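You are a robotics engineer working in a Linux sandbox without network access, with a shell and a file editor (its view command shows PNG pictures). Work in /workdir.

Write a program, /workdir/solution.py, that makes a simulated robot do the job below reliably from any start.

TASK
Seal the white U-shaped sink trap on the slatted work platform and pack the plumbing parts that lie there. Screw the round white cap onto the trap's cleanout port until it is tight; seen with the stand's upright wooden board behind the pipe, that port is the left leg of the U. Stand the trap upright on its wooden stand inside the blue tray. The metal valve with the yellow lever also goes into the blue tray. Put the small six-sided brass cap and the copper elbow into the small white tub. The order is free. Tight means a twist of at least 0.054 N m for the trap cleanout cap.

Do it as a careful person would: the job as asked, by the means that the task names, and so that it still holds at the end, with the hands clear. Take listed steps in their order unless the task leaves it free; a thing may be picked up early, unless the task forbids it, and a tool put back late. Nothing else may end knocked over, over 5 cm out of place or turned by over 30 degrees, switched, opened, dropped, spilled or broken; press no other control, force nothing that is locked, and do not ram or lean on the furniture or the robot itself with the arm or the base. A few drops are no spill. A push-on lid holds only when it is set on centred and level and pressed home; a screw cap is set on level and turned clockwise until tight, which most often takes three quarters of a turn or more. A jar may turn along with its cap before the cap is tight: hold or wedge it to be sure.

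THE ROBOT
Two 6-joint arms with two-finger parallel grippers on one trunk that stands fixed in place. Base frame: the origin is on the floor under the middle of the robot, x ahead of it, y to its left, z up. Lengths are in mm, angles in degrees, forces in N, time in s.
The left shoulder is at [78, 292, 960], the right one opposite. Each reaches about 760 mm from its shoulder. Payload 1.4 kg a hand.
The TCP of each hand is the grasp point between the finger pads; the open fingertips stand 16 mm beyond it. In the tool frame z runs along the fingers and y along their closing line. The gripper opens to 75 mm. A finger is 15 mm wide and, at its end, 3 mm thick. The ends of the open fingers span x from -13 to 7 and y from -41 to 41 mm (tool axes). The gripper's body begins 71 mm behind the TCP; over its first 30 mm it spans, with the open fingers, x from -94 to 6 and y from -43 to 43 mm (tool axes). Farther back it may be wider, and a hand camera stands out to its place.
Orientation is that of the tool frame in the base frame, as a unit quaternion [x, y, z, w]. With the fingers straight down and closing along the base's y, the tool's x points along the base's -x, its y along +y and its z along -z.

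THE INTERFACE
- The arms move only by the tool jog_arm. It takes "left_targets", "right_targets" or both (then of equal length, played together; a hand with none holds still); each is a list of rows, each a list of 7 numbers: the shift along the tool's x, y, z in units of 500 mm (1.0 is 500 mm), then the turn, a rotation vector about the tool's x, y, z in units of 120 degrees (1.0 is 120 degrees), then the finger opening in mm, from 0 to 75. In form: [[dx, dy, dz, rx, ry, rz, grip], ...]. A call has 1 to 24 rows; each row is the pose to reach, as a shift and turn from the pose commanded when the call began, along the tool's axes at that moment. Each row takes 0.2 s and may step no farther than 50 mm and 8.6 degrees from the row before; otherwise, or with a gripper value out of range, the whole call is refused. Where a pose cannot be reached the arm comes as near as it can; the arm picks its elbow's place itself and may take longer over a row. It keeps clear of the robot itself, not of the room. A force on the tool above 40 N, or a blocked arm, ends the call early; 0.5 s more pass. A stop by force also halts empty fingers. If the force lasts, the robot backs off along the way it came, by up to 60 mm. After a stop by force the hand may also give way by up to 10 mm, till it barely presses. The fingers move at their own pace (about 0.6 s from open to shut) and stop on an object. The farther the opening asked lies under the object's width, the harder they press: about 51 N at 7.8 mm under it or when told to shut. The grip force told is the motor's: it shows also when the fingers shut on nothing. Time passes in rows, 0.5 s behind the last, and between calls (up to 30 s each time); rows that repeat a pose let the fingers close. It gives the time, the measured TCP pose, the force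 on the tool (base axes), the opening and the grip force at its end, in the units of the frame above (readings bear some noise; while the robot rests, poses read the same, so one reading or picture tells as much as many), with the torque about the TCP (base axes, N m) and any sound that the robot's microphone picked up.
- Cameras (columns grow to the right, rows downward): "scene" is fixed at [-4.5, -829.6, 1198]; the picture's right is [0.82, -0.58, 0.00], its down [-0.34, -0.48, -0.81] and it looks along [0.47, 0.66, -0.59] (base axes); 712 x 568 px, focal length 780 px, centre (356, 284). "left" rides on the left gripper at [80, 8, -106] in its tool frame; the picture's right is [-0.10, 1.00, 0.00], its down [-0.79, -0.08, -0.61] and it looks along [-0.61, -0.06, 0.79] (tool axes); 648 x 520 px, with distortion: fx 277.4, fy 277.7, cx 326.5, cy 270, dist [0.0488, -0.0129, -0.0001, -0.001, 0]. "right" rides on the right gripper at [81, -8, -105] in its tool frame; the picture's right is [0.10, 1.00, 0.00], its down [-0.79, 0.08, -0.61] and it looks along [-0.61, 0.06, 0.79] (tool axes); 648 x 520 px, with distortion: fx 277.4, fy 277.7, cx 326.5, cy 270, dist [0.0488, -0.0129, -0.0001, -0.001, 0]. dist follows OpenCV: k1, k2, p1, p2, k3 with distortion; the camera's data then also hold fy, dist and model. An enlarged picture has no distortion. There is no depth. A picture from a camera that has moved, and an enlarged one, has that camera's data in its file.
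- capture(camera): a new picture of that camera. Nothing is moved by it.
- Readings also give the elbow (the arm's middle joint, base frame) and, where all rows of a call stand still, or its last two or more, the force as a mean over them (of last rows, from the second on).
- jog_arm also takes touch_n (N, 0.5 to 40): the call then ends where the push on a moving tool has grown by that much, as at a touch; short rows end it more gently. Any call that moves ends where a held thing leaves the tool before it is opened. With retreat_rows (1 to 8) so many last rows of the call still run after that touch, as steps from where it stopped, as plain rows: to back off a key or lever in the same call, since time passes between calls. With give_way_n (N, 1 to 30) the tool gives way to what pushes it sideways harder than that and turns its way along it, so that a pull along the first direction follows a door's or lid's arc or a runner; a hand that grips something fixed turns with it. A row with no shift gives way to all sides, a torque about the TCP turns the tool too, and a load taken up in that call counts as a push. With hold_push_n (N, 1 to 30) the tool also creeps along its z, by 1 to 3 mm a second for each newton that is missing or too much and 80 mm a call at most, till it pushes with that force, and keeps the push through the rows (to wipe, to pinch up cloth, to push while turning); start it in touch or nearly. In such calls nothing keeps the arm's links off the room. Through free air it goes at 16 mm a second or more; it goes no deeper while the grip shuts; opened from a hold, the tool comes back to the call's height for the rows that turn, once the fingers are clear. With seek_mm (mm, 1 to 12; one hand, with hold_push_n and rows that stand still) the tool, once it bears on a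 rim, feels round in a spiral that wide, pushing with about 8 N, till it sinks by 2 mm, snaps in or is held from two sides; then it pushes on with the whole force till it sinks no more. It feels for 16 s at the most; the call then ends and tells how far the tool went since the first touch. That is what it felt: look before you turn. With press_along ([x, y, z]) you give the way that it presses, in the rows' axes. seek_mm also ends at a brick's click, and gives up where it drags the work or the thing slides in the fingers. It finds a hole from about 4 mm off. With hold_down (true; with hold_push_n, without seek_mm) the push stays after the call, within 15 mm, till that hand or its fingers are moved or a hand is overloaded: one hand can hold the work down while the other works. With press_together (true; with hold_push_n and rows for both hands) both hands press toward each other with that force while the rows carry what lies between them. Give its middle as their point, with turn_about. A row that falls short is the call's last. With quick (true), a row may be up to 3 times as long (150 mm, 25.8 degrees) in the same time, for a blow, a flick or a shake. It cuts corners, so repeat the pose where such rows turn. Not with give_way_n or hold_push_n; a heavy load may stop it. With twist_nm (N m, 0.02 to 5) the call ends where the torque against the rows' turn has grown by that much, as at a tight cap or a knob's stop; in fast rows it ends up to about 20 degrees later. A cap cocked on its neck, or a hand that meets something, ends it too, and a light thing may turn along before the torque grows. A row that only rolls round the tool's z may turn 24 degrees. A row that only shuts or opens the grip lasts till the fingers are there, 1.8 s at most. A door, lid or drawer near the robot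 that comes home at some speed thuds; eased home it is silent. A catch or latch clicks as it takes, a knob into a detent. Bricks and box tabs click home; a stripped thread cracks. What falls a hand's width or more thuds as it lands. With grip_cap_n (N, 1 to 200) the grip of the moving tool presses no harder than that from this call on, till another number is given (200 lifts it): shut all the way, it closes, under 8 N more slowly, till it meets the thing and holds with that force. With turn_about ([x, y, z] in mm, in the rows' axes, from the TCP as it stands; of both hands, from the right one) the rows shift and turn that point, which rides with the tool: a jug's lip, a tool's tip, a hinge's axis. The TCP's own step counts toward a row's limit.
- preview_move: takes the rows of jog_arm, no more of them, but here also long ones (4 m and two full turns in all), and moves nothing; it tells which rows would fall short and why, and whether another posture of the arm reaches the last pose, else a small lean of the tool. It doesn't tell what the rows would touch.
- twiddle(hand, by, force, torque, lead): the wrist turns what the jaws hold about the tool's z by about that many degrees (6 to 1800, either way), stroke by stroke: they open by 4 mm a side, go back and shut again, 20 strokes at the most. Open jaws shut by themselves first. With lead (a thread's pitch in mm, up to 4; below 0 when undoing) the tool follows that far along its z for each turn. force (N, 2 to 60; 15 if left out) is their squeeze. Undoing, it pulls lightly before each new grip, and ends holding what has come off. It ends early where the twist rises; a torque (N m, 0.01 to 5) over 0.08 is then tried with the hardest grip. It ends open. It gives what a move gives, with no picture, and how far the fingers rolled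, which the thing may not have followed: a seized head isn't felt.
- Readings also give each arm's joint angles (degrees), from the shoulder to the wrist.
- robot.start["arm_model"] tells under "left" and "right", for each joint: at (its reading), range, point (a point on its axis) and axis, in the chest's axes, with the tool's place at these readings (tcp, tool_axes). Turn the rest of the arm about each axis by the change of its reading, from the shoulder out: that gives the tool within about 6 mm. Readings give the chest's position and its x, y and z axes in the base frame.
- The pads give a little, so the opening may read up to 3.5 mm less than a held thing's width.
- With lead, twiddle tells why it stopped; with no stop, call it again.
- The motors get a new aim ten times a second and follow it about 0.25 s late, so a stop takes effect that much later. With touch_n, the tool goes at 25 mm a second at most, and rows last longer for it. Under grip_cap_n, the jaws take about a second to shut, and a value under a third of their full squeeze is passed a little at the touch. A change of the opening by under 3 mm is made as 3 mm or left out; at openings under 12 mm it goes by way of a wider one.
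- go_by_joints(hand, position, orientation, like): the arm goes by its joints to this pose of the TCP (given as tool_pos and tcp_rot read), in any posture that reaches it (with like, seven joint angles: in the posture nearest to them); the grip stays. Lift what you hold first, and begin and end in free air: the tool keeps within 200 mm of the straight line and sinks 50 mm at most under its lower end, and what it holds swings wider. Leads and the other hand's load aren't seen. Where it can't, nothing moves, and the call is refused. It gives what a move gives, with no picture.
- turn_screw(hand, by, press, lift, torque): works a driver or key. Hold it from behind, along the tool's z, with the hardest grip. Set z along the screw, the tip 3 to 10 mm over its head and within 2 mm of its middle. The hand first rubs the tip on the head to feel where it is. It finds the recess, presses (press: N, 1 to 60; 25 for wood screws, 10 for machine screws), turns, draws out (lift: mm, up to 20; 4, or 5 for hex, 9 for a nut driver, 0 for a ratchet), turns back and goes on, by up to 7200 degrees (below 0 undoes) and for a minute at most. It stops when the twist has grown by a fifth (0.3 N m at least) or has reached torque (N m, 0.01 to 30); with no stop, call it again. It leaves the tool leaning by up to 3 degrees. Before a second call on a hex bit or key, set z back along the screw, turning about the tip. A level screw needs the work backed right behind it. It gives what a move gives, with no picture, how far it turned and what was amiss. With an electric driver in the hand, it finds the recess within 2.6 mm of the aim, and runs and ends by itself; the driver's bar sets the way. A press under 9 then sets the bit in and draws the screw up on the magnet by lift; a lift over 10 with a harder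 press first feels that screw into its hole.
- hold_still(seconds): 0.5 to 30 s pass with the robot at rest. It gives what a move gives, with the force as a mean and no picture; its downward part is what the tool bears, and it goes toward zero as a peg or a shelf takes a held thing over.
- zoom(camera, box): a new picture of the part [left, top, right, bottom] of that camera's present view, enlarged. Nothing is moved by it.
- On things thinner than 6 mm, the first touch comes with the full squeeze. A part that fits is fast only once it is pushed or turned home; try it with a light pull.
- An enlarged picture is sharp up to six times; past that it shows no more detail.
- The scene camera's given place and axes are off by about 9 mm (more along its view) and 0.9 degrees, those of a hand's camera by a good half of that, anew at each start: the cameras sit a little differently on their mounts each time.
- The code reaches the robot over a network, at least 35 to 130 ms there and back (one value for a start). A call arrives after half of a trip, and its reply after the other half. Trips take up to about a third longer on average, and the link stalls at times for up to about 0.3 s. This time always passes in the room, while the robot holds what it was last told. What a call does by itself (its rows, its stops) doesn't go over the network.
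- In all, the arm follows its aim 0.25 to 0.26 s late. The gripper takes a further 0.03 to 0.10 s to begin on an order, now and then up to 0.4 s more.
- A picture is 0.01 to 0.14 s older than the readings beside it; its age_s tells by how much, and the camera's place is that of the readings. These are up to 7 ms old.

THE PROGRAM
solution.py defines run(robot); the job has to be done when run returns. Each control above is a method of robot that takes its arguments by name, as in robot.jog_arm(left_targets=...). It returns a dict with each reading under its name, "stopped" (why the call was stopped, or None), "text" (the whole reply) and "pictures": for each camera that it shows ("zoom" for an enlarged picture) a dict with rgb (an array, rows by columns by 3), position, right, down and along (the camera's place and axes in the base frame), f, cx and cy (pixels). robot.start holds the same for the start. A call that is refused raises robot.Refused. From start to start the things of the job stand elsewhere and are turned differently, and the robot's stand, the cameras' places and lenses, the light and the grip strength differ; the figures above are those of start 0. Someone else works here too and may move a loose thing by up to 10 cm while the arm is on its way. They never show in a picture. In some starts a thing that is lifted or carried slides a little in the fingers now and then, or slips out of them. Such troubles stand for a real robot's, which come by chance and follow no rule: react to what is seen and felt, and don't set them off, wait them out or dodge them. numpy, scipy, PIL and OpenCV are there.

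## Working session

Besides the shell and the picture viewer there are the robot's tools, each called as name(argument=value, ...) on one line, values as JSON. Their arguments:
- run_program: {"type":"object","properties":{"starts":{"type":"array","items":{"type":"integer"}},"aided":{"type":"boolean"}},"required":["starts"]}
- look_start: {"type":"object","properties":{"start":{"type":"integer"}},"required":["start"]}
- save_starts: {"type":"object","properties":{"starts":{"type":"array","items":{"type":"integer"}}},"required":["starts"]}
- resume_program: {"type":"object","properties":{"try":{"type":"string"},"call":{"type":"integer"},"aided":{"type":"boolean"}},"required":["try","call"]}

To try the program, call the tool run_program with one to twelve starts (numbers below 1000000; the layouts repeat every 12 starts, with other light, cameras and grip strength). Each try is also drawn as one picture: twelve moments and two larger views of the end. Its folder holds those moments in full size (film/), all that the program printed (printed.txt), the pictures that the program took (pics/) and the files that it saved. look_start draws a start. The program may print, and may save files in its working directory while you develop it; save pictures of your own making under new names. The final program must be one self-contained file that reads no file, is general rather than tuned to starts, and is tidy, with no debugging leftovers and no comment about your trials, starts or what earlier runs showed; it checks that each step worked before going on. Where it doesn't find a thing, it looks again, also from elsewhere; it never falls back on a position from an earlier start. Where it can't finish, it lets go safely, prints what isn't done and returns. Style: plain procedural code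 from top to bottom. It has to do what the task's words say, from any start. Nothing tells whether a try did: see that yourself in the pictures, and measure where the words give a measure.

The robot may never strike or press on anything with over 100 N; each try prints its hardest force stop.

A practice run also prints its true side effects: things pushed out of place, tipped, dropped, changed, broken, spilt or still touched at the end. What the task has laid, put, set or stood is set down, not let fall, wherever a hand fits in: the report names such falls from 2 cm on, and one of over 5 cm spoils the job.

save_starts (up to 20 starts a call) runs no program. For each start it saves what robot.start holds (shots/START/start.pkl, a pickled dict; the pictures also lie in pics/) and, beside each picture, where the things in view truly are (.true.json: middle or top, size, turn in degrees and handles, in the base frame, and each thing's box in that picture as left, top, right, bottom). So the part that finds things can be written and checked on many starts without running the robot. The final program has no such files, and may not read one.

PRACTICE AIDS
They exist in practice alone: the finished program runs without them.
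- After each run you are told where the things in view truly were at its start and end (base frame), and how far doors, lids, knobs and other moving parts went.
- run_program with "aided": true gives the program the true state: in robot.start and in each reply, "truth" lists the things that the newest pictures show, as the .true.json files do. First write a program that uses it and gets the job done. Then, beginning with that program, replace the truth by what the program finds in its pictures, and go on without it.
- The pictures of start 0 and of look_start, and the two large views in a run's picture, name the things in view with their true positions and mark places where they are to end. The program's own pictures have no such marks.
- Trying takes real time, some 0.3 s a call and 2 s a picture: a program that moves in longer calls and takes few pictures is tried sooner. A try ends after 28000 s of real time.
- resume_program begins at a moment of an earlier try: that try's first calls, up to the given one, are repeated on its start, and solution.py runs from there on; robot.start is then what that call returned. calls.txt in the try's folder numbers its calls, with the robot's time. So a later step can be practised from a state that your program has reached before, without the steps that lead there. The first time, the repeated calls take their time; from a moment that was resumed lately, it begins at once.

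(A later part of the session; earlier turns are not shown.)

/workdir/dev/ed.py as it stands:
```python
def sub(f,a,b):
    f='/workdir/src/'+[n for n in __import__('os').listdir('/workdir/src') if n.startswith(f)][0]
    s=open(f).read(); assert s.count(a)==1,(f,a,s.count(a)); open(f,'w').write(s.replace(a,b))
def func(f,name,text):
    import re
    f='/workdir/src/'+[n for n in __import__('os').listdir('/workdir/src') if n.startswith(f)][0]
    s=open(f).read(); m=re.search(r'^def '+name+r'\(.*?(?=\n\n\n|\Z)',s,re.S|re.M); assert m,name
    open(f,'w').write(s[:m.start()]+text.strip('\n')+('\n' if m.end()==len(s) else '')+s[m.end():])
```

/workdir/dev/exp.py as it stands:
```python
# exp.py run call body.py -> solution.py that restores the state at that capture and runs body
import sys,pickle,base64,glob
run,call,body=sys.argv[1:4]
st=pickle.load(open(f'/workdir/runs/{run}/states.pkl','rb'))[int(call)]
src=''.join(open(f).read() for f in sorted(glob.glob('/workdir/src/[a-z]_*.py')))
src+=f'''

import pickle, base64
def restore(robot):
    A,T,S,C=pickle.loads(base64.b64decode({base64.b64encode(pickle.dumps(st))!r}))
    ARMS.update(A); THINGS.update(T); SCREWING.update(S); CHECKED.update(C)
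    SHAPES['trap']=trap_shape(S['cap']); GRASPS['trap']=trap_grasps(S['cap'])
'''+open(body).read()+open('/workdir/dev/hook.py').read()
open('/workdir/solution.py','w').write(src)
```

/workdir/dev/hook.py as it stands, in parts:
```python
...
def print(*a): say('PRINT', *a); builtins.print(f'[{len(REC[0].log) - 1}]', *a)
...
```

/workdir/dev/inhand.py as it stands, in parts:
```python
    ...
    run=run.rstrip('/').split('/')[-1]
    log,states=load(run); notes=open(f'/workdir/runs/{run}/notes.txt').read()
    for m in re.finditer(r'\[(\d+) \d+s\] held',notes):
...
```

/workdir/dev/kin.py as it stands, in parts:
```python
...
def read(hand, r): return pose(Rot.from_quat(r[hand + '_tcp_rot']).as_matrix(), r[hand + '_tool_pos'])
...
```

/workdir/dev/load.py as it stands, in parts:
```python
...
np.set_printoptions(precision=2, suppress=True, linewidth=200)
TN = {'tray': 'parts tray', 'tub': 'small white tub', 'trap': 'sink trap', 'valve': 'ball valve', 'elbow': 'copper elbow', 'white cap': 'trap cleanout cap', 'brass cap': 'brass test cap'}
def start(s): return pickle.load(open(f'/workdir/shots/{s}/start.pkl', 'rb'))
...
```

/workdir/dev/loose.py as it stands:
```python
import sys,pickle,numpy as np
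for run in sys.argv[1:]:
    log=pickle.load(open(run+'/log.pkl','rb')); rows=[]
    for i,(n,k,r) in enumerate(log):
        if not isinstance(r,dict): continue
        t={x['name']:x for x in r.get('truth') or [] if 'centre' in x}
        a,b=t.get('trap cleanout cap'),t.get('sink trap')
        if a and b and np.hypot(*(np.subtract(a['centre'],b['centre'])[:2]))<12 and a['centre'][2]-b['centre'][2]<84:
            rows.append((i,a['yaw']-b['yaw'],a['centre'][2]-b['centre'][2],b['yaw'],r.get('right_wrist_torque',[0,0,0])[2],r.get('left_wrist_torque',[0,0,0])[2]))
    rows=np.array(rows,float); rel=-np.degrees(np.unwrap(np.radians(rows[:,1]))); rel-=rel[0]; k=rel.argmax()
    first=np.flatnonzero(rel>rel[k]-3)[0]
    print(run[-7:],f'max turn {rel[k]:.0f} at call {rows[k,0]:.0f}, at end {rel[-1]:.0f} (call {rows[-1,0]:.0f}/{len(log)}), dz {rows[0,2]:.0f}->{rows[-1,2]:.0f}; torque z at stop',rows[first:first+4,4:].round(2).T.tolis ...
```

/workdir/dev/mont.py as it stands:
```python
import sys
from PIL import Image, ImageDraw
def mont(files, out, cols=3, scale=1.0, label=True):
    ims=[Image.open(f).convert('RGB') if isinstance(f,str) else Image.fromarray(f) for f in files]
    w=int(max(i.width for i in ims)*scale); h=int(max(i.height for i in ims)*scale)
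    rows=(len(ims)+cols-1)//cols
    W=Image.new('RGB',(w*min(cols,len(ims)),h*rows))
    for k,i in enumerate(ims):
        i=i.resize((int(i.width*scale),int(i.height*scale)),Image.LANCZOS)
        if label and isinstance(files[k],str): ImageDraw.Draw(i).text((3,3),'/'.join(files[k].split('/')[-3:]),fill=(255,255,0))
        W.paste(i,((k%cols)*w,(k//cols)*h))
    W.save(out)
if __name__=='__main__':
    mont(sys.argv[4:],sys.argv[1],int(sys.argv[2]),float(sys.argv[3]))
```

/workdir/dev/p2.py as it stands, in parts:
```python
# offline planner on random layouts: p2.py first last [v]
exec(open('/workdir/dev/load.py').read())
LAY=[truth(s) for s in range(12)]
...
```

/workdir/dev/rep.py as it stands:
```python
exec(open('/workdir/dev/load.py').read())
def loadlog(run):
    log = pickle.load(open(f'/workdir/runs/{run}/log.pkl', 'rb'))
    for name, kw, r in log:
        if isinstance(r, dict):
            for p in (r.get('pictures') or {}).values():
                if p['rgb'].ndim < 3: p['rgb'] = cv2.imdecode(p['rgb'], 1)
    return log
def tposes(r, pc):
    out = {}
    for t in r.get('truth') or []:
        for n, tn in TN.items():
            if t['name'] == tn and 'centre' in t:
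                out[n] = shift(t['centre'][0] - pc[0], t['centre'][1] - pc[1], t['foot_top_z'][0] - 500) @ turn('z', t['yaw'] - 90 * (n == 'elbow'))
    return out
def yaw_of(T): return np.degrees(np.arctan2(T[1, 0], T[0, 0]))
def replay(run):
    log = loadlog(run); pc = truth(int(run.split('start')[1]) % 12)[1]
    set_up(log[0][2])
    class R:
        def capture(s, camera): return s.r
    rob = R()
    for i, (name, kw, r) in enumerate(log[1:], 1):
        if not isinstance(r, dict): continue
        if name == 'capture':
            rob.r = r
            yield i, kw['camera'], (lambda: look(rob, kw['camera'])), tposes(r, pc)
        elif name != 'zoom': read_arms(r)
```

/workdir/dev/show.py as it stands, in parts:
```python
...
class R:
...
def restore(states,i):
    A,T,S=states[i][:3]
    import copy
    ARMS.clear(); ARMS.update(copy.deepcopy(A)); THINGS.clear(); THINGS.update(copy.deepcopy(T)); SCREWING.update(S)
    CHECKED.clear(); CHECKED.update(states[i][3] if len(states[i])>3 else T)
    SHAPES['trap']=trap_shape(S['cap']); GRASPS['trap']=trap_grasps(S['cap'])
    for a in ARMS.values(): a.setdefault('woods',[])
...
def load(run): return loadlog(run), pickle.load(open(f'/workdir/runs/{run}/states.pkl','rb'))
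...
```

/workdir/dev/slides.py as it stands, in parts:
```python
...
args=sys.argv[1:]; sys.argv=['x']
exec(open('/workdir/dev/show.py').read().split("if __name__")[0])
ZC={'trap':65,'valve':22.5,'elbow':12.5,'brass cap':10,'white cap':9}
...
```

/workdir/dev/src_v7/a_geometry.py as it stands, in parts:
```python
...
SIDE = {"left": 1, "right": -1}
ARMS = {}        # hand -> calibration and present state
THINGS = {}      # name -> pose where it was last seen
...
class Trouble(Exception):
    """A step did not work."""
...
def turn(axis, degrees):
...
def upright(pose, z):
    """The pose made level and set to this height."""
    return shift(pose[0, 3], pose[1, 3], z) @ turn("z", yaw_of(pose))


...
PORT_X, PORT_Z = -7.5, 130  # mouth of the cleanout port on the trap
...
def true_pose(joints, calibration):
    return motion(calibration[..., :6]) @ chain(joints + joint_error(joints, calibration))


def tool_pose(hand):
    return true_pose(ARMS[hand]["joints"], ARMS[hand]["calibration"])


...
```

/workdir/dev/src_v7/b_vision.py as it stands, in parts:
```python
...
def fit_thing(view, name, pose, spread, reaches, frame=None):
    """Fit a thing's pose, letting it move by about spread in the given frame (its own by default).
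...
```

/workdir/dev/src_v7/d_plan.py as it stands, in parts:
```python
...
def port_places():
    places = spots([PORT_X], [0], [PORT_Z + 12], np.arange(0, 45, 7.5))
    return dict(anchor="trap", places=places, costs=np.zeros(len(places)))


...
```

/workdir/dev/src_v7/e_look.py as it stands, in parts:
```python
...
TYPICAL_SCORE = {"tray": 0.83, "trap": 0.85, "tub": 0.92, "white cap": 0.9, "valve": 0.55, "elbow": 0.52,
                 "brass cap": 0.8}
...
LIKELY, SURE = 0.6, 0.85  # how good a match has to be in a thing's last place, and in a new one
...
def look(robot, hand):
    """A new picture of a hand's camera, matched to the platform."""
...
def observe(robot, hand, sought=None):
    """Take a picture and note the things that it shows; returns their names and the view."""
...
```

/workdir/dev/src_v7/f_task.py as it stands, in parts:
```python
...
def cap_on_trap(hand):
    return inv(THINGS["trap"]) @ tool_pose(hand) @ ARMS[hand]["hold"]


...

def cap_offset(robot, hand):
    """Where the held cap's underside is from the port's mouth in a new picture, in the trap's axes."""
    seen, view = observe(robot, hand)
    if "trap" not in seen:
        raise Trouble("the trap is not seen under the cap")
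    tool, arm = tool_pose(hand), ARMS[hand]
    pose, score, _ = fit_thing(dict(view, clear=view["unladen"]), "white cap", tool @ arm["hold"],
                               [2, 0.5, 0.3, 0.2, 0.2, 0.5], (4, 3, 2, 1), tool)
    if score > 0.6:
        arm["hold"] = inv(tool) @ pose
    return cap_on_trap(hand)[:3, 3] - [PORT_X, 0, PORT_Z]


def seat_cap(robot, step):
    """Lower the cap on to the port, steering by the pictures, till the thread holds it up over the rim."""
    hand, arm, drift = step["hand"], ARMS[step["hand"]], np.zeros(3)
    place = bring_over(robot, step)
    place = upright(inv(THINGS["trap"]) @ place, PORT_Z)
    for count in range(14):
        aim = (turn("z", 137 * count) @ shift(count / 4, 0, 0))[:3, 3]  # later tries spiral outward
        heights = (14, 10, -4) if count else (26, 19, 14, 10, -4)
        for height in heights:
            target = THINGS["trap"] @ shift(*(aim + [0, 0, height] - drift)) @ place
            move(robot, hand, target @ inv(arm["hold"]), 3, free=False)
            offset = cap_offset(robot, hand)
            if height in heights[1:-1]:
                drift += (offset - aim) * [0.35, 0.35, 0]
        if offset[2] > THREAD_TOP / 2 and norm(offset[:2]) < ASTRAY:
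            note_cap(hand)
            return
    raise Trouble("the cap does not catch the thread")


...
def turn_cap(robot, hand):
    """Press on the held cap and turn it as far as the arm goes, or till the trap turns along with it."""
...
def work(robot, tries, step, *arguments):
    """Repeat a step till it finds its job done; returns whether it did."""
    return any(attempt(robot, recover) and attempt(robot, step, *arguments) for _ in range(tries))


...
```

```bash
cd /workdir && cat dev/show.py; python dev/show.py 044_start92 141 149 163 165; sed -n '/^def fit_thing/,/^$/p' src/b_vision.py | head -5; grep -n "def fit_thing" -B45 -A40 src/b_vision.py
```

```text
# show.py run calls...  -> m.png with overlays of the things as noted after each picture
exec(open('/workdir/dev/rep.py').read())
class R:
    def capture(s,camera): return s.r
def restore(states,i):
    A,T,S=states[i][:3]
    import copy
    ARMS.clear(); ARMS.update(copy.deepcopy(A)); THINGS.clear(); THINGS.update(copy.deepcopy(T)); SCREWING.update(S)
    CHECKED.clear(); CHECKED.update(states[i][3] if len(states[i])>3 else T)
    SHAPES['trap']=trap_shape(S['cap']); GRASPS['trap']=trap_grasps(S['cap'])
    for a in ARMS.values(): a.setdefault('woods',[])
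def again(log,states,i,sought=None):
    restore(states,i); rob=R(); rob.r=log[i][2]; hand=log[i][1]['camera']
    return (hand,)+observe(rob,hand,sought)
def load(run): return loadlog(run), pickle.load(open(f'/workdir/runs/{run}/states.pkl','rb'))
if __name__=='__main__':
    log,states=load(sys.argv[1]); ims=[]
    for i in map(int,sys.argv[2:]):
        hand,seen,view=again(log,states,i); arm=ARMS[hand]
        th=[(n,THINGS[n]) for n in THINGS if n!=arm['held']]+([(arm['held'],tool_pose(hand)@arm['hold'])] if arm['held'] else [])
        im=overlay(view,th,1.0,mask=False); cv2.putText(im,f'{i} {hand} '+' '.join(n[:4] for n in seen),(3,14),0,0.5,(255,255,0),1); ims.append(im)
    mont(ims,'/workdir/m.png',3 if len(ims)!=4 else 2,1.0 if len(ims)<=4 else 0.85)
def fit_thing(view, name, pose, spread, reaches, frame=None):
    """Fit a thing's pose, letting it move by about spread in the given frame (its own by default).

270-    """Upright poses within an area (x range, y range) that best match the picture's edges and colours."""
271-    shape, cell = SHAPES[name], 3
272-    points, directions = outline(shape, np.array([1.0, 1, 5000]))
273-    keep = np.flatnonzero(abs(directions[:, 2]) < 0.5)
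274-    keep = keep[::len(keep) // 80 + 1]
275-    points, directions = points[keep], directions[keep]
276-    heights, level = np.unique(5 * np.round(points[:, 2] / 5), return_inverse=True)
277-    radius = norm(points[:, :2], axis=1).max() + 8
278-    pad = int(radius / cell) + 2
279-    xs, ys = (np.arange(low - pad * cell, high + pad * cell, cell) for low, high in area)
280-
281-    def layer(image, z):
282-        pixels = project(view, inv(view["camera"]), np.stack(grid(xs, ys, [z]), -1))
283-        clear = sample(view["clear"], pixels)[:, None]
284-        values = sample(image, pixels).reshape(len(pixels), -1) * clear + 0.4 * (1 - clear)
285-        return values.T.reshape(-1, len(xs), len(ys))
286-
287-    colour = np.min([layer(view["colours"][shape["colour"]], z) for z in shape["band"]], axis=0)
288-    layers = np.vstack([layer(view["edge maps"], z) for z in heights] + [colour])
289-    windows = np.lib.stride_tricks.sliding_window_view((250 * layers).astype(np.uint8),
290-                                                       (len(xs) - 2 * pad, len(ys) - 2 * pad), (1, 2))
291-    spots = np.stack(grid(*[np.linspace(-radius, radius, 13)] * 2, [np.mean(shape["band"])]), -1)
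292-    spots = spots[norm(spots[:, :2], axis=1) <= radius]
293-    coloured = [planes for planes, part in zip(shape["planes"], shape["parts"]) if part[1] == shape["colour"]]
294-    body, near = (np.any([inside(planes, spots, margin) for planes in coloured], axis=0) for margin in (-1, 2))
295-    weights = body / body.sum() - RARITY[shape["colour"]] * ~near / (~near).sum()
296-    spots, weights = spots[weights != 0], weights[weights != 0].astype(np.float32)
297-    yaws = np.linspace(0, shape["repeat"], int(shape["repeat"] * radius / 380) + 1, endpoint=False)
298-    merits = []
299-    for yaw in yaws:
300-        i, j = (apply(turn("z", yaw), points)[:, :2] / cell + pad).round().astype(int).T
301-        heading = np.round((np.degrees(np.arctan2(directions[:, 1], directions[:, 0])) + yaw) / 22.5).astype(int)
302-        edges = windows[8 * level + heading % 8, i, j].sum(0, dtype=np.uint16) / len(i)
303-        i, j = (apply(turn("z", yaw), spots)[:, :2] / cell + pad).round().astype(int).T
304-        tint = np.tensordot(weights, windows[-1, i, j], 1) * (0.25 + RARITY[shape["colour"]])
305-        merits.append((edges + tint) / 250)
306-    merits, poses = np.array(merits), []
307-    while len(poses) < count and merits.max() > 0.6:
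308-        k, i, j = np.unravel_index(merits.argmax(), merits.shape)
309-        poses.append(shift(xs[i + pad], ys[j + pad], 0) @ turn("z", yaws[k]))
310-        alike = abs((yaws - yaws[k] + shape["repeat"] / 2) % shape["repeat"] - shape["repeat"] / 2) <= 25
311-        merits[alike, max(i - 3, 0):i + 4, max(j - 3, 0):j + 4] = 0
312-    return poses
313-
314-
315:def fit_thing(view, name, pose, spread, reaches, frame=None):
316-    """Fit a thing's pose, letting it move by about spread in the given frame (its own by default).
317-
318-    Returns the pose, how well the picture bears it out (0 to 1), and the share of it that is in view.
319-    """
320-    shape = SHAPES[name]
321-    frame = pose if frame is None else frame
322-
323-    def placing(state):
324-        return inv(view["camera"]) @ frame @ motion(state) @ inv(frame) @ pose
325-
326-    def model(local):
327-        return outline(shape, inv(local)[:3, 3])
328-
329-    likeness, rarity = view["colours"][shape["colour"]], RARITY[shape["colour"]]
330-    image = np.dstack([view["tone"] * (1 - 0.5 * rarity), likeness * (0.1 + 0.4 * rarity)])
331-    local = placing(fit_edges(view, image, 0.06, model, placing, np.zeros(6), prior_of(np.zeros(6), spread),
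332-                              reaches, 1.5)[0])
333-    pixels, normals = edge_pixels(view, local, *model(local))
334-    seen = sample(view["clear"], pixels) > 0.99
335-    area = np.zeros_like(view["clear"])
336-    for corners, colour in sorted(shape["parts"], key=lambda part: -norm(apply(local, part[0]).mean(0))):
337-        if colour != "hollow":
338-            paint(area, view, local, [corners], int(colour == shape["colour"]))
339-    if seen.sum() < 8 or not (area * view["clear"]).any():
340-        return pose, 0, 0
341-    pixels, normals = pixels[seen], normals[seen]
342-    across = np.max([contrast(image, pixels + step * normals, normals) for step in (-0.8, 0, 0.8)], axis=0)
343-    along = contrast(image, pixels, normals[:, ::-1] * [-1, 1])
344-    edges = ramp(across, 0.03, 0.12) * ramp(along / (across + 0.01), 0.65, 0.3)
345-    width = 2 * int(5 * view["focal"][0] / norm(local[:3, 3])) + 3
346-    ring = cv2.dilate(area, np.ones((width, width), np.uint8)) - area
347-    within, around = (np.average(likeness, weights=part * view["clear"] + 1e-9) for part in (area, ring))
348-    return view["camera"] @ local, edges.mean() * ramp(within - rarity * around, 0, 0.5 + 0.4 * rarity), seen.mean()
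349-
```

View /workdir/m.png

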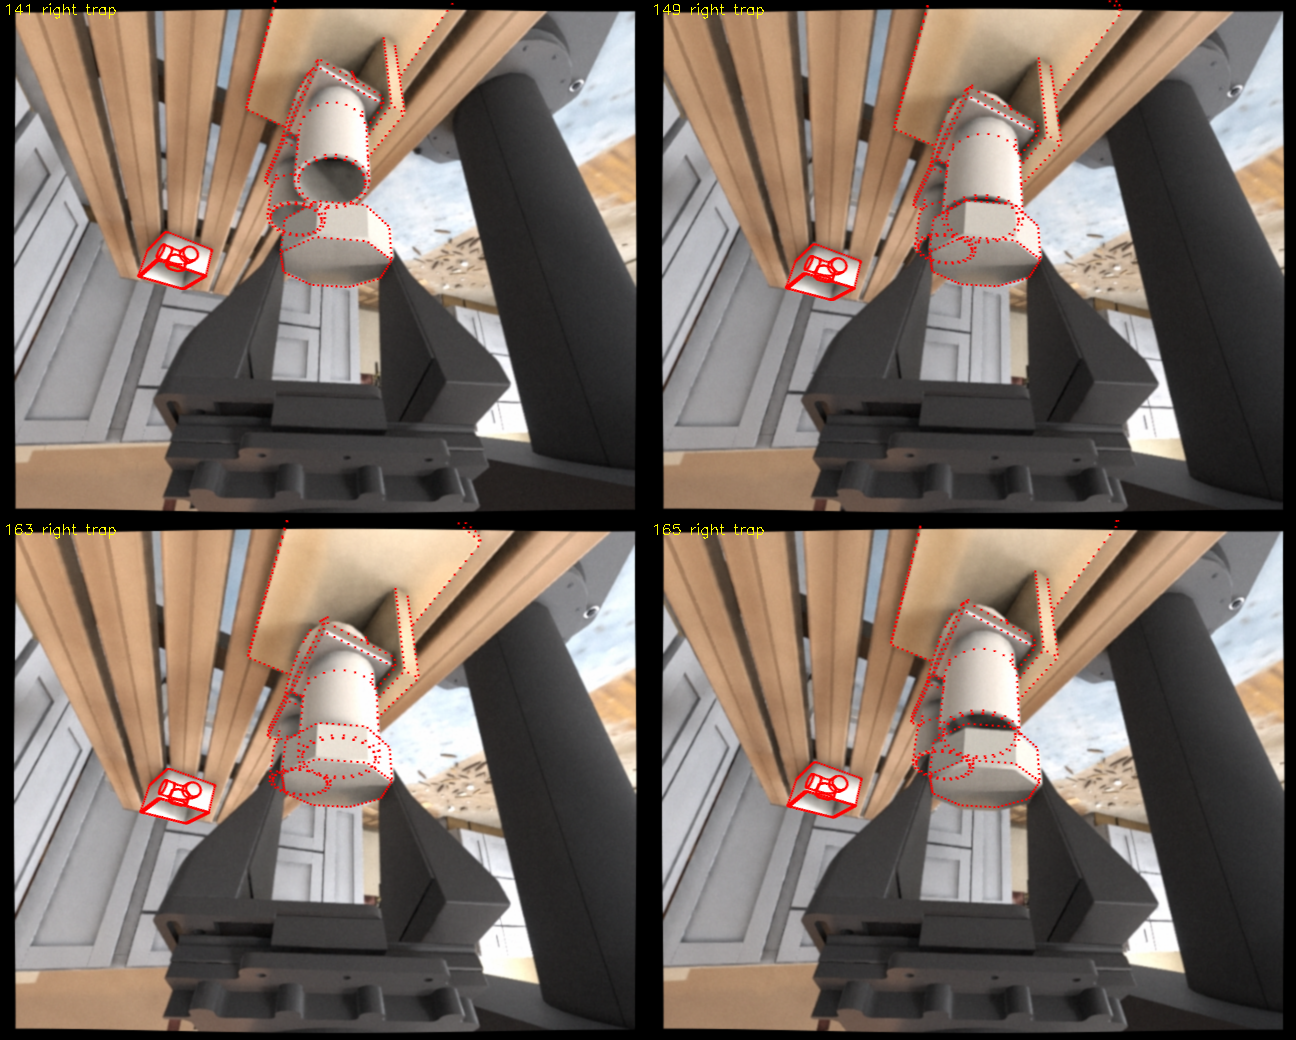

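```bash
cd /workdir && cat > /tmp/o2.py <<'E'
exec(open('/workdir/dev/load.py').read())
import re,glob,os
res={}
for d in sorted(glob.glob('/workdir/runs/03[2-4]_*')+glob.glob('/workdir/runs/044_*')):
    try: log=pickle.load(open(d+'/log.pkl','rb')); st=pickle.load(open(d+'/states.pkl','rb'))
    except Exception: continue
    ks=[int(l[1:].split()[0]) for l in open(d+'/notes.txt') if 'offset' in l and 'turned 0 ' in l][:5]
    if len(ks)<5 or not log[ks[0]][2].get('truth'): continue
    keys=sorted(st); nxt=lambda k: st[keys[keys.index(k)+1]]
    hand=log[ks[0]][1]['camera']
    holds=[st[ks[0]][0][hand]['hold']]+[nxt(k)[0][hand]['hold'] for k in ks]
    errs=[]
    for k in ks[1:4]:
        tr={t['name']:t for t in log[k][2].get('truth') or [] if 'centre' in t}
        a,b=tr.get('sink trap'),tr.get('trap cleanout cap')
        if not(a and b): continue
        true=turn('z',-a['yaw'])[:3,:3]@np.subtract(b['centre'],a['centre'])-[PORT_X,0,74]
        A,T=nxt(k)[:2]; tool=true_pose(st[k][0][hand]['joints'],A[hand]['calibration']); L=inv(T['trap'])@tool
        e=np.array([(L@h)[:3,3]-[PORT_X,0,PORT_Z]-true for h in holds])
        y=L[:2,1]/norm(L[:2,1]); x=np.array([y[1],-y[0]]); x*=np.sign(x@L[:2,0])
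        errs.append(np.c_[e[:,:2]@x,e[:,:2]@y,e[:,2]])
    if errs:
        e=np.mean(errs,0); res[d]=e; print(os.path.basename(d),'tilt',round(np.degrees(np.arccos(-L[2,2]))),'x',e[:,0].round(1),'y',e[:,1].round(1))
E=np.array(list(res.values())); print('mean',E.mean(0).T.round(2)); print('sd',E.std(0).T.round(2))
E
python /tmp/o2.py | tail -48
```

```text
034_start72 tilt 20 x [-2.1 -0.5 -0.4 -0.4 -0.7 -0.8] y [0.7 0.6 0.7 0.6 0.9 1. ]
034_start73 tilt 20 x [ 0.9 -0.4 -0.3 -0.2 -0.9 -0.9] y [-0.   0.2  0.3  0.4  0.5  0.6]
034_start74 tilt 0 x [-0.9  0.3  0.4  0.3  0.3  0.2] y [ 0.2  0.2  0.2 -0.1 -0.  -0.2]
034_start75 tilt 20 x [-0.7 -0.1 -0.  -0.  -0.2 -0.3] y [0.7 0.6 0.6 0.5 0.5 0.3]
034_start76 tilt 20 x [ 0.3 -0.6 -0.6 -0.6 -0.9 -0.8] y [0.1 0.3 0.4 0.5 0.6 0.6]
034_start77 tilt 0 x [-0.5 -0.4 -0.5 -0.5 -0.6 -0.5] y [0.3 0.3 0.4 0.5 0.5 0.5]
034_start78 tilt 20 x [ 3.5 -0.   0.   0.1 -0.  -0. ] y [0.3 0.4 0.5 0.5 0.6 0.6]
034_start79 tilt 27 x [-1.6 -1.  -1.1 -1.  -1.2 -1.1] y [0.3 0.3 0.3 0.3 0.2 0.2]
034_start80 tilt 27 x [ 0.3 -0.9 -0.9 -0.8 -0.9 -1.1] y [0.2 0.3 0.4 0.4 0.4 0.4]
034_start81 tilt 0 x [ 0.4 -0.1 -0.2 -0.4 -0.4 -0.4] y [-0.9 -0.8 -0.9 -0.9 -0.9 -0.9]
034_start82 tilt 10 x [1.6 0.5 0.4 0.3 0.3 0.3] y [-0.5 -0.5 -0.4 -0.4 -0.4 -0.4]
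034_start83 tilt 0 x [-0.3 -0.5 -0.6 -0.9 -1.  -1. ] y [-0.2  0.   0.1  0.6  0.7  0.8]
044_start84 tilt 20 x [2.  1.1 1.1 1.  1.1 1.1] y [0.2 0.2 0.2 0.2 0.2 0.2]
044_start85 tilt 20 x [ 1.  -0.2 -0.1 -0.2 -0.3 -0.4] y [0.5 0.6 0.6 0.7 0.8 0.9]
044_start86 tilt 0 x [ 1.1  0.1 -0.1  0.  -0.1 -0.1] y [-0.2 -0.3 -0.4 -0.3 -0.4 -0.5]
044_start87 tilt 20 x [-1.3 -1.1 -1.  -1.  -1.1 -1.1] y [0.7 0.6 0.6 0.6 0.7 0.7]
044_start88 tilt 20 x [0.9 0.1 0.2 0.2 0.1 0.1] y [0.1 0.2 0.3 0.3 0.3 0.3]
044_start89 tilt 20 x [ 0.2 -0.5 -0.5 -0.5 -0.6 -0.6] y [-0.5 -0.6 -0.5 -0.6 -0.5 -0.5]
044_start90 tilt 21 x [2.4 0.8 0.8 0.7 0.9 0.4] y [-0.1  0.   0.1  0.2  0.1  0.4]
044_start91 tilt 20 x [1.6 0.7 0.8 0.8 0.7 0.7] y [-0.  -0.1 -0.2 -0.1 -0.1 -0.1]
044_start92 tilt 27 x [-2.3 -1.9 -2.  -2.1 -2.2 -2.4] y [-0.  -0.   0.3  0.3  0.3  0.3]
044_start93 tilt 10 x [-0.7 -1.1 -1.1 -1.6 -1.6 -1.6] y [0.2 0.4 0.5 0.7 0.9 0.9]
044_start94 tilt 10 x [-0.8 -1.1 -1.2 -1.4 -1.4 -1.6] y [-0.1 -0.1 -0.1 -0.1 -0.1 -0.3]
044_start95 tilt 0 x [-0.5 -0.5 -0.5 -0.5 -1.  -1.4] y [-0.4 -0.1 -0.1  0.   0.4  0.7]
mean [[ 0.2  -0.31 -0.31 -0.36 -0.49 -0.55]
 [ 0.06  0.11  0.16  0.21  0.25  0.28]
 [ 0.32  0.5   0.5   0.51  0.54  0.56]]
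sd [[1.41 0.68 0.71 0.74 0.79 0.81]
 [0.38 0.38 0.4  0.42 0.46 0.5 ]
 [0.73 0.84 0.86 0.89 0.92 0.92]]
```

```bash
cd /workdir && cat > /tmp/o3.py <<'E'
import sys; sys.argv=['x']
src=open('/workdir/dev/show.py').read().split("if __name__")[0]; exec(src)
import re,glob,os
res={}
for d in sorted(glob.glob('/workdir/runs/034_*')+glob.glob('/workdir/runs/044_*')):
    log,st=load(os.path.basename(d))
    ks=[int(l[1:].split()[0]) for l in open(d+'/notes.txt') if 'offset' in l and 'turned 0 ' in l][:5]
    keys=sorted(st); nxt=lambda k: st[keys[keys.index(k)+1]]
    hand=log[ks[0]][1]['camera']; k0=keys[keys.index(ks[0])-1]
    holds=[st[k0][0][hand]['hold']]; sc=[]
    for k in (k0,ks[0]):
        restore(st,k); rob=R(); rob.r=log[k][2]; view=look(rob,hand); tool=tool_pose(hand)
        pose,score,_=fit_thing(dict(view, clear=view["unladen"]), "white cap", tool @ holds[0],[2, 0.5, 0.3, 0.2, 0.2, 0.5], (4, 3, 2, 1), tool)
        holds.append(inv(tool)@pose); sc.append(round(score,2))
    errs=[]
    for k in ks[1:4]:
        tr={t['name']:t for t in log[k][2].get('truth') or [] if 'centre' in t}
        a,b=tr.get('sink trap'),tr.get('trap cleanout cap')
        if not(a and b): continue
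        true=turn('z',-a['yaw'])[:3,:3]@np.subtract(b['centre'],a['centre'])-[PORT_X,0,74]
        A,T=nxt(k)[:2]; tool=true_pose(st[k][0][hand]['joints'],A[hand]['calibration']); L=inv(T['trap'])@tool
        e=np.array([(L@h)[:3,3]-[PORT_X,0,PORT_Z]-true for h in holds])
        y=L[:2,1]/norm(L[:2,1]); x=np.array([y[1],-y[0]]); x*=np.sign(x@L[:2,0])
        errs.append(np.c_[e[:,:2]@x,e[:,:2]@y,e[:,2]])
    if errs:
        e=np.mean(errs,0); res[d]=e; print(os.path.basename(d),'x',e[:,0].round(1),sc)
E=np.array(list(res.values())); print('mean',E.mean(0).T.round(2)); print('sd',E.std(0).T.round(2))
E
python /tmp/o3.py | tail -32
```

```text
034_start72 x [-2.1 -0.5 -0.5] [np.float32(0.87), np.float32(0.9)]
034_start73 x [ 0.9 -0.4 -0.4] [np.float32(0.73), np.float32(0.77)]
034_start74 x [-0.9  0.2  0.3] [np.float32(0.76), np.float32(0.81)]
034_start75 x [-0.7 -0.1 -0.1] [np.float32(0.71), np.float32(0.76)]
034_start76 x [ 0.3 -0.6 -0.6] [np.float32(0.74), np.float32(0.72)]
034_start77 x [-0.5 -0.2 -0.4] [np.float32(0.9), np.float32(0.87)]
034_start78 x [ 3.5 -0.  -0. ] [np.float32(0.73), np.float32(0.77)]
034_start79 x [-1.6 -1.1 -1. ] [np.float32(0.93), np.float32(0.93)]
034_start80 x [ 0.3 -0.9 -0.9] [np.float32(0.77), np.float32(0.8)]
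034_start81 x [ 0.4 -0.1 -0.1] [np.float32(0.85), np.float32(0.84)]
034_start82 x [1.6 0.4 0.5] [np.float32(0.75), np.float32(0.77)]
034_start83 x [-0.3 -0.5 -0.5] [np.float32(0.76), np.float32(0.76)]
044_start84 x [2.  1.  1.1] [np.float32(0.66), np.float32(0.67)]
044_start85 x [ 1.  -0.2 -0.2] [np.float32(0.8), np.float32(0.77)]
044_start86 x [1.1 0.  0.1] [np.float32(0.82), np.float32(0.82)]
044_start87 x [-1.3 -1.1 -1.1] [np.float32(0.87), np.float32(0.88)]
044_start88 x [0.9 0.1 0.1] [np.float32(0.68), np.float32(0.72)]
044_start89 x [ 0.2 -0.5 -0.5] [np.float32(0.75), np.float32(0.77)]
044_start90 x [2.4 0.8 0.8] [np.float32(0.88), np.float32(0.91)]
044_start91 x [1.6 0.7 0.7] [np.float32(0.76), np.float32(0.75)]
044_start92 x [-2.3 -2.2 -1.9] [np.float32(0.83), np.float32(0.8)]
044_start93 x [-0.7 -1.1 -1.1] [np.float32(0.83), np.float32(0.84)]
044_start94 x [-0.8 -1.1 -1.1] [np.float32(0.8), np.float32(0.84)]
044_start95 x [-0.5 -0.6 -0.5] [np.float32(0.73), np.float32(0.7)]
mean [[ 0.2  -0.34 -0.31]
 [ 0.06  0.13  0.11]
 [ 0.32  0.52  0.5 ]]
sd [[1.41 0.71 0.68]
 [0.38 0.36 0.38]
 [0.73 0.82 0.84]]
```

```bash
cd /workdir && python - <<'E'
exec(open('dev/ed.py').read())
func('f','cap_offset','''
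def measure_hold(robot, hand):
    """Find in a new picture just where the cap sits in the fingers."""
    view, tool, arm = look(robot, hand), tool_pose(hand), ARMS[hand]
    pose, score, _ = fit_thing(dict(view, clear=view["unladen"]), "white cap", tool @ arm["hold"],
                               [2, 0.5, 0.3, 0.2, 0.2, 0.5], (4, 3, 2, 1), tool)
    if score > LIKELY * TYPICAL_SCORE["white cap"]:
        arm["hold"] = inv(tool) @ pose


def cap_offset(robot, hand):
    """Where the held cap's underside is from the port's mouth in a new picture, in the trap's axes."""
    if "trap" not in observe(robot, hand)[0]:
        raise Trouble("the trap is not seen under the cap")
    return cap_on_trap(hand)[:3, 3] - [PORT_X, 0, PORT_Z]
''')
sub('f','''    place = upright(inv(THINGS["trap"]) @ place, PORT_Z)
    for count''','''    place = upright(inv(THINGS["trap"]) @ place, PORT_Z)
    measure_hold(robot, hand)
    for count''')
E
cat src/a_geometry.py | sed -n 1,175p
```

```text
"""Cap the sink trap and pack the plumbing parts.

Poses are 4x4 matrices in the platform's frame: the origin is in the middle of its
top, x runs across the slats away from the robot, z is up. Units are mm and degrees.
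Every hand picture is matched to the slats, which corrects the arm's own readings.
"""
from functools import cache

import cv2
import numpy as np
from numpy.linalg import inv, norm
from scipy.spatial import ConvexHull
from scipy.spatial.transform import Rotation

SIDE = {"left": 1, "right": -1}
ARMS = {}        # hand -> calibration and present state
THINGS = {}      # name -> pose where it was last seen
CHECKED = set()  # things whose pose a later picture has borne out
UPSET = set()    # things that were gripped but not set down, and so may have fallen over
SCREWING = {}    # the cap's pose on the trap, how far it is turned, and whether it is tight


class Trouble(Exception):
    """A step did not work."""


# ---------------------------------------------------------------- geometry

def shift(x, y, z):
    offset = np.stack(np.broadcast_arrays(x, y, z), -1)
    pose = np.tile(np.eye(4), offset.shape[:-1] + (1, 1))
    pose[..., :3, 3] = offset
    return pose


def turn(axis, degrees):
    angle = np.radians(degrees)
    i, j = ("xyz".index(axis) + 1) % 3, ("xyz".index(axis) + 2) % 3
    pose = np.tile(np.eye(4), np.shape(angle) + (1, 1))
    pose[..., i, i] = pose[..., j, j] = np.cos(angle)
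    pose[..., j, i], pose[..., i, j] = np.sin(angle), -np.sin(angle)
    return pose


def motion(vector):
    """Pose of a shift and a rotation vector."""
    vector = np.asarray(vector, float)
    pose = shift(vector[..., 0], vector[..., 1], vector[..., 2])
    pose[..., :3, :3] = Rotation.from_rotvec(vector[..., 3:6], degrees=True).as_matrix()
    return pose


def between(first, second):
    """Shift and rotation vector from one pose to another, in the axes of the first."""
    step = inv(first) @ second
    spin = Rotation.from_matrix(step[..., :3, :3]).as_rotvec(degrees=True)
    return np.concatenate([step[..., :3, 3], spin], -1)


def apply(pose, points):
    return points @ np.swapaxes(pose[..., :3, :3], -1, -2) + pose[..., None, :3, 3]


def yaw_of(pose):
    return np.degrees(np.arctan2(pose[1, 0], pose[0, 0]))


def upright(pose, z):
    """The pose made level and set to this height."""
    return shift(pose[0, 3], pose[1, 3], z) @ turn("z", yaw_of(pose))


def grid(*axes):
    """All combinations of the given values, one flat array for each axis."""
    return [values.ravel() for values in np.meshgrid(*axes, indexing="ij")]


def unit(vectors):
    return vectors / np.maximum(norm(vectors, axis=-1, keepdims=True), 1e-9)


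def ramp(value, low, high):
    return np.clip((value - low) / (high - low), 0, 1)


# ---------------------------------------------------------------- shapes

def box(x, y, z):
    return np.stack(grid(x, y, z), -1).astype(float)


def prism(sides, radius, z, x=0, phase=0):
    angle, height = grid(np.radians(phase + 360 * np.arange(sides) / sides), z)
    return np.stack([x + radius * np.cos(angle), radius * np.sin(angle), height], -1)


def rounded_box(half_x, half_y, radius, z):
    corners = prism(16, radius, z, phase=11.25)
    return corners + np.sign(corners) * [half_x - radius, half_y - radius, 0]


def laid(points, z):
    """An upright shape laid along x with its axis at height z."""
    return points[:, [2, 0, 1]] + [0, 0, z]


def bend(radius, bore, angles):
    """Convex pieces of a pipe that curves round the z axis."""
    ring = prism(16, bore, [0], x=radius)[:, [0, 2, 1]]
    rings = apply(turn("z", angles), ring)
    return [np.vstack(pair) for pair in zip(rings, rings[1:])]


def inside(planes, points, margin):
    return (points @ planes[:, :3].T + planes[:, 3] < margin).all(-1)


def make_shape(parts, spacing, **facts):
    """Edge samples and bounding planes of a list of (convex part, colour)."""
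    hulls = [ConvexHull(corners) for corners, _ in parts]
    planes = [np.unique(hull.equations.round(4), axis=0) for hull in hulls]
    points, directions, faces, joined = [], [], [], []
    for hull, (corners, colour) in zip(hulls, parts):
        first = len(points)
        for face, corner in zip(*grid(range(len(hull.simplices)), range(3))):
            pair = hull.equations[[face, hull.neighbors[face, corner]]]
            if face < hull.neighbors[face, corner] and pair[0, :3] @ pair[1, :3] < 0.9999:
                start, end = corners[np.delete(hull.simplices[face], corner)]
                count = max(1, round(norm(end - start) / spacing))
                points += [start + (end - start) * (k + 0.5) / count for k in range(count)]
                directions += [unit(end - start)] * count
                faces += [pair] * count
        seams = np.zeros(len(points) - first, bool)
        for other, (other_corners, other_colour) in zip(planes, parts):
            if other_corners is not corners and other_colour == colour:
                seams |= inside(other, np.array(points[first:]), 0.2)
        joined += list(seams)
    keep = ~np.array(joined)
    return dict(parts=parts, planes=planes, points=np.array(points)[keep],
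                directions=np.array(directions)[keep], faces=np.array(faces)[keep], **facts)


def hidden(shape, eye, points):
    """Which points lie behind a part of the shape, seen from the eye."""
    behind = np.zeros(len(points), bool)
    for planes in shape["planes"]:
        near = points @ planes[:, :3].T + planes[:, 3] + 0.4
        far = planes[:, :3] @ eye + planes[:, 3] + 0.4
        crossing = near / np.where(abs(near - far) < 1e-9, 1e-9, near - far)
        enter = np.where(near > far, crossing, 0).max(1).clip(0)
        behind |= enter < np.where(near <= far, crossing, 1).min(1)
    return behind


def outline(shape, eye):
    """Points and directions of the silhouette and the sharp edges seen from the eye."""
    faces = shape["faces"]
    facing = faces[..., :3] @ eye + faces[..., 3] > 0
    sharp = (faces[:, 0, :3] * faces[:, 1, :3]).sum(-1) < 0.45
    chosen = np.flatnonzero((facing[:, 0] != facing[:, 1]) | (facing.all(1) & sharp))
    chosen = chosen[~hidden(shape, eye, shape["points"][chosen])]
    return shape["points"][chosen], shape["directions"][chosen]


def container_shape(half_x, half_y, height, wall, colour, spacing):
    parts = [(rounded_box(half_x, half_y, 6, (0, height)), colour),
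             (rounded_box(half_x - wall, half_y - wall, 3, (height - 0.2, height + 0.05)), "hollow")]
    return make_shape(parts, spacing, colour=colour, band=(3, height - 3), repeat=180,
                      room=(half_x - wall, half_y - wall))


def trap_shape(cap=None):
    """The trap on its stand; cap is the pose of the white cap on it, if it is on."""
    parts = [(box((-77.5, 62.5), (-50, 50), (0, 10)), "wood"),
             (box((-37, 77.5), (22.5, 32.5), (10, 84)), "wood")]
```

```bash
cd /workdir && cat > /tmp/body.py <<'E'

def run(robot):
    restore(robot)
    hand=[h for h in ARMS if ARMS[h]['held']][0]; arm=ARMS[hand]
    step=dict(name='white cap',hand=hand,goal=port_places(),width=50)
    seat_cap(robot, step)
    turn_cap(robot,hand)
    print(work(robot,16,seal_step))
E
python dev/exp.py 044_start92 141 /tmp/body.py
```

```text
(no output)
```

resume_program(try="044_start92", call=140, aided=true)

```text
start 92: the program ran to its end; ended at 456 s after 72 calls; force stops 0; side effects: none; picture: runs/045_start92/film.png
truly, at the start (base frame, mm): sink trap middle [501.0, -59.0, 565.0], turned -76.0 degrees; parts tray top [556.0, -377.0, 503.0], turned 115.0 degrees; brass test cap middle [362.0, 195.0, 510.0], turned -170.0 degrees; small white tub middle [555.0, 302.0, 525.0], turned -110.0 degrees; copper elbow middle [444.0, 212.0, 512.0], turned -148.0 degrees; ball valve middle [583.0, 105.0, 522.0], turned 32.0 degrees; parts tray middle [556.0, -377.0, 530.0], turned 115.0 degrees; trap cleanout cap middle [420.0, 80.0, 509.0], turned 0.0 degrees; ball valve lever middle [596.0, 113.0, 548.0], turned to 0.0 degrees (shut 90.0, open 0.0); work platform middle [503.0, -1.0, 460.0], turned 90.0 degrees
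truly, at the end (base frame, mm): sink trap middle [455.0, -94.0, 565.0], turned 62.0 degrees; parts tray top [556.0, -377.0, 503.0], turned 115.0 degrees; brass test cap middle [555.0, 329.0, 514.0], turned -103.0 degrees; small white tub middle [554.0, 302.0, 525.0], turned -110.0 degrees; copper elbow middle [551.0, 287.0, 516.0], turned 160.0 degrees; ball valve middle [580.0, -449.0, 526.0], turned 9.0 degrees; parts tray middle [556.0, -377.0, 530.0], turned 115.0 degrees; trap cleanout cap middle [451.0, -101.0, 639.0], turned -163.0 degrees; work platform middle [503.0, -1.0, 460.0], turned 90.0 degrees; ball valve lever middle [595.0, -447.0, 552.0], turned to 0.0 degrees (shut 90.0, open 0.0)
truly, parts that move: ball valve lever turns from 90 (shut) to 0 (open) degrees: 0 at the start, 0 to 0 on the way, 0 at the end; work platform far legs turns from 0 (shut) to 104 (open) degrees: -0 at the start, -0 to -0 on the way, -0 at the end; work platform near legs turns from 0 (shut) to 104 (open) degrees: -0 at the start, -0 to -0 on the way, -0 at the end; outer pantry tall right door turns from 0 (shut) to 95 (open) degrees: 0 at the start, 0 to 0 on the way, 0 at the end
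[72] True
turned 543 tight True real 338 cpu 15
```

```bash
cd /workdir && grep -E "offset|PRINT|EXTRA" runs/045_start92/notes.txt | cut -c1-100; python dev/loose.py runs/045_start92
```

```text
[4 325s]    offset [-2.3 -0.3 25. ] turned 0 trap (-49,-86,0;89) hold [ 5.3  0.3 18.7]
[6 327s]    offset [-1.1  1.3 16.6] turned 0 trap (-49,-85,0;90) hold [ 5.3  0.3 18.7]
[8 329s]    offset [-0.9  1.4 12.1] turned 0 trap (-49,-85,0;90) hold [ 5.3  0.3 18.7]
[10 331s]    offset [ 1.7 -1.3  8.7] turned 0 trap (-49,-85,0;90) hold [ 5.3  0.3 18.7]
[12 334s]    offset [1.1 0.8 5.7] turned 0 trap (-48,-85,0;87) hold [ 5.3  0.3 18.7]
[14 337s]    offset [2.9 0.4 5.9] turned 0 trap (-48,-86,0;88) hold [ 5.3  0.3 18.7]
[16 342s]    offset [ 1.9 -1.5  5.2] turned 22 trap (-49,-87,0;85) hold [ 5.3  0.3 18.7]
[18 346s]    offset [ 0.1 -1.8  4.4] turned 79 trap (-50,-88,0;84) hold [ 5.3  0.3 18.7]
[20 350s]    offset [-2.1 -1.6  3.9] turned 138 trap (-50,-91,0;84) hold [ 5.3  0.3 18.7]
[32 377s]    offset [ 0.1 -0.7  3. ] turned 188 trap (-50,-90,0;85) hold [ 0.7  0.  14.5]
[34 381s]    offset [ 0.4 -0.3  2.6] turned 248 trap (-50,-90,0;84) hold [ 0.7  0.  14.5]
[36 386s]    offset [0.3 0.9 2.2] turned 308 trap (-50,-90,0;85) hold [ 0.7  0.  14.5]
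[48 413s]    offset [ 0.  -0.7  0.8] turned 368 trap (-50,-88,0;85) hold [-0.6  0.  14.5]
[50 417s]    offset [0.6 0.  0.1] turned 428 trap (-50,-89,0;84) hold [-0.6  0.  14.5]
[52 420s]    offset [ 0.7  0.1 -0.2] turned 488 trap (-50,-90,0;84) hold [-0.6  0.  14.5]
[54 422s]    offset [ 1.  -0.1 -0.4] turned 508 trap (-50,-90,0;84) hold [-0.6  0.  14.5]
[56 425s]    offset [ 0.7 -0.  -0.5] turned 527 trap (-50,-91,0;80) hold [-0.6  0.  14.5]
[69 451s]    offset [ 0.5 -0.3 -1.6] turned 543 trap (-48,-87,0;62) hold [ 0.2  0.  14.9]
[72 456s] PRINT True
start92 max turn 540 at call 55, at end 540 (call 72/73), dz 83->74; torque z at stop [[0.18, 0.0, -0.04, 0.0], [-0.02, 0.0, -0.02, 0.02]]
```

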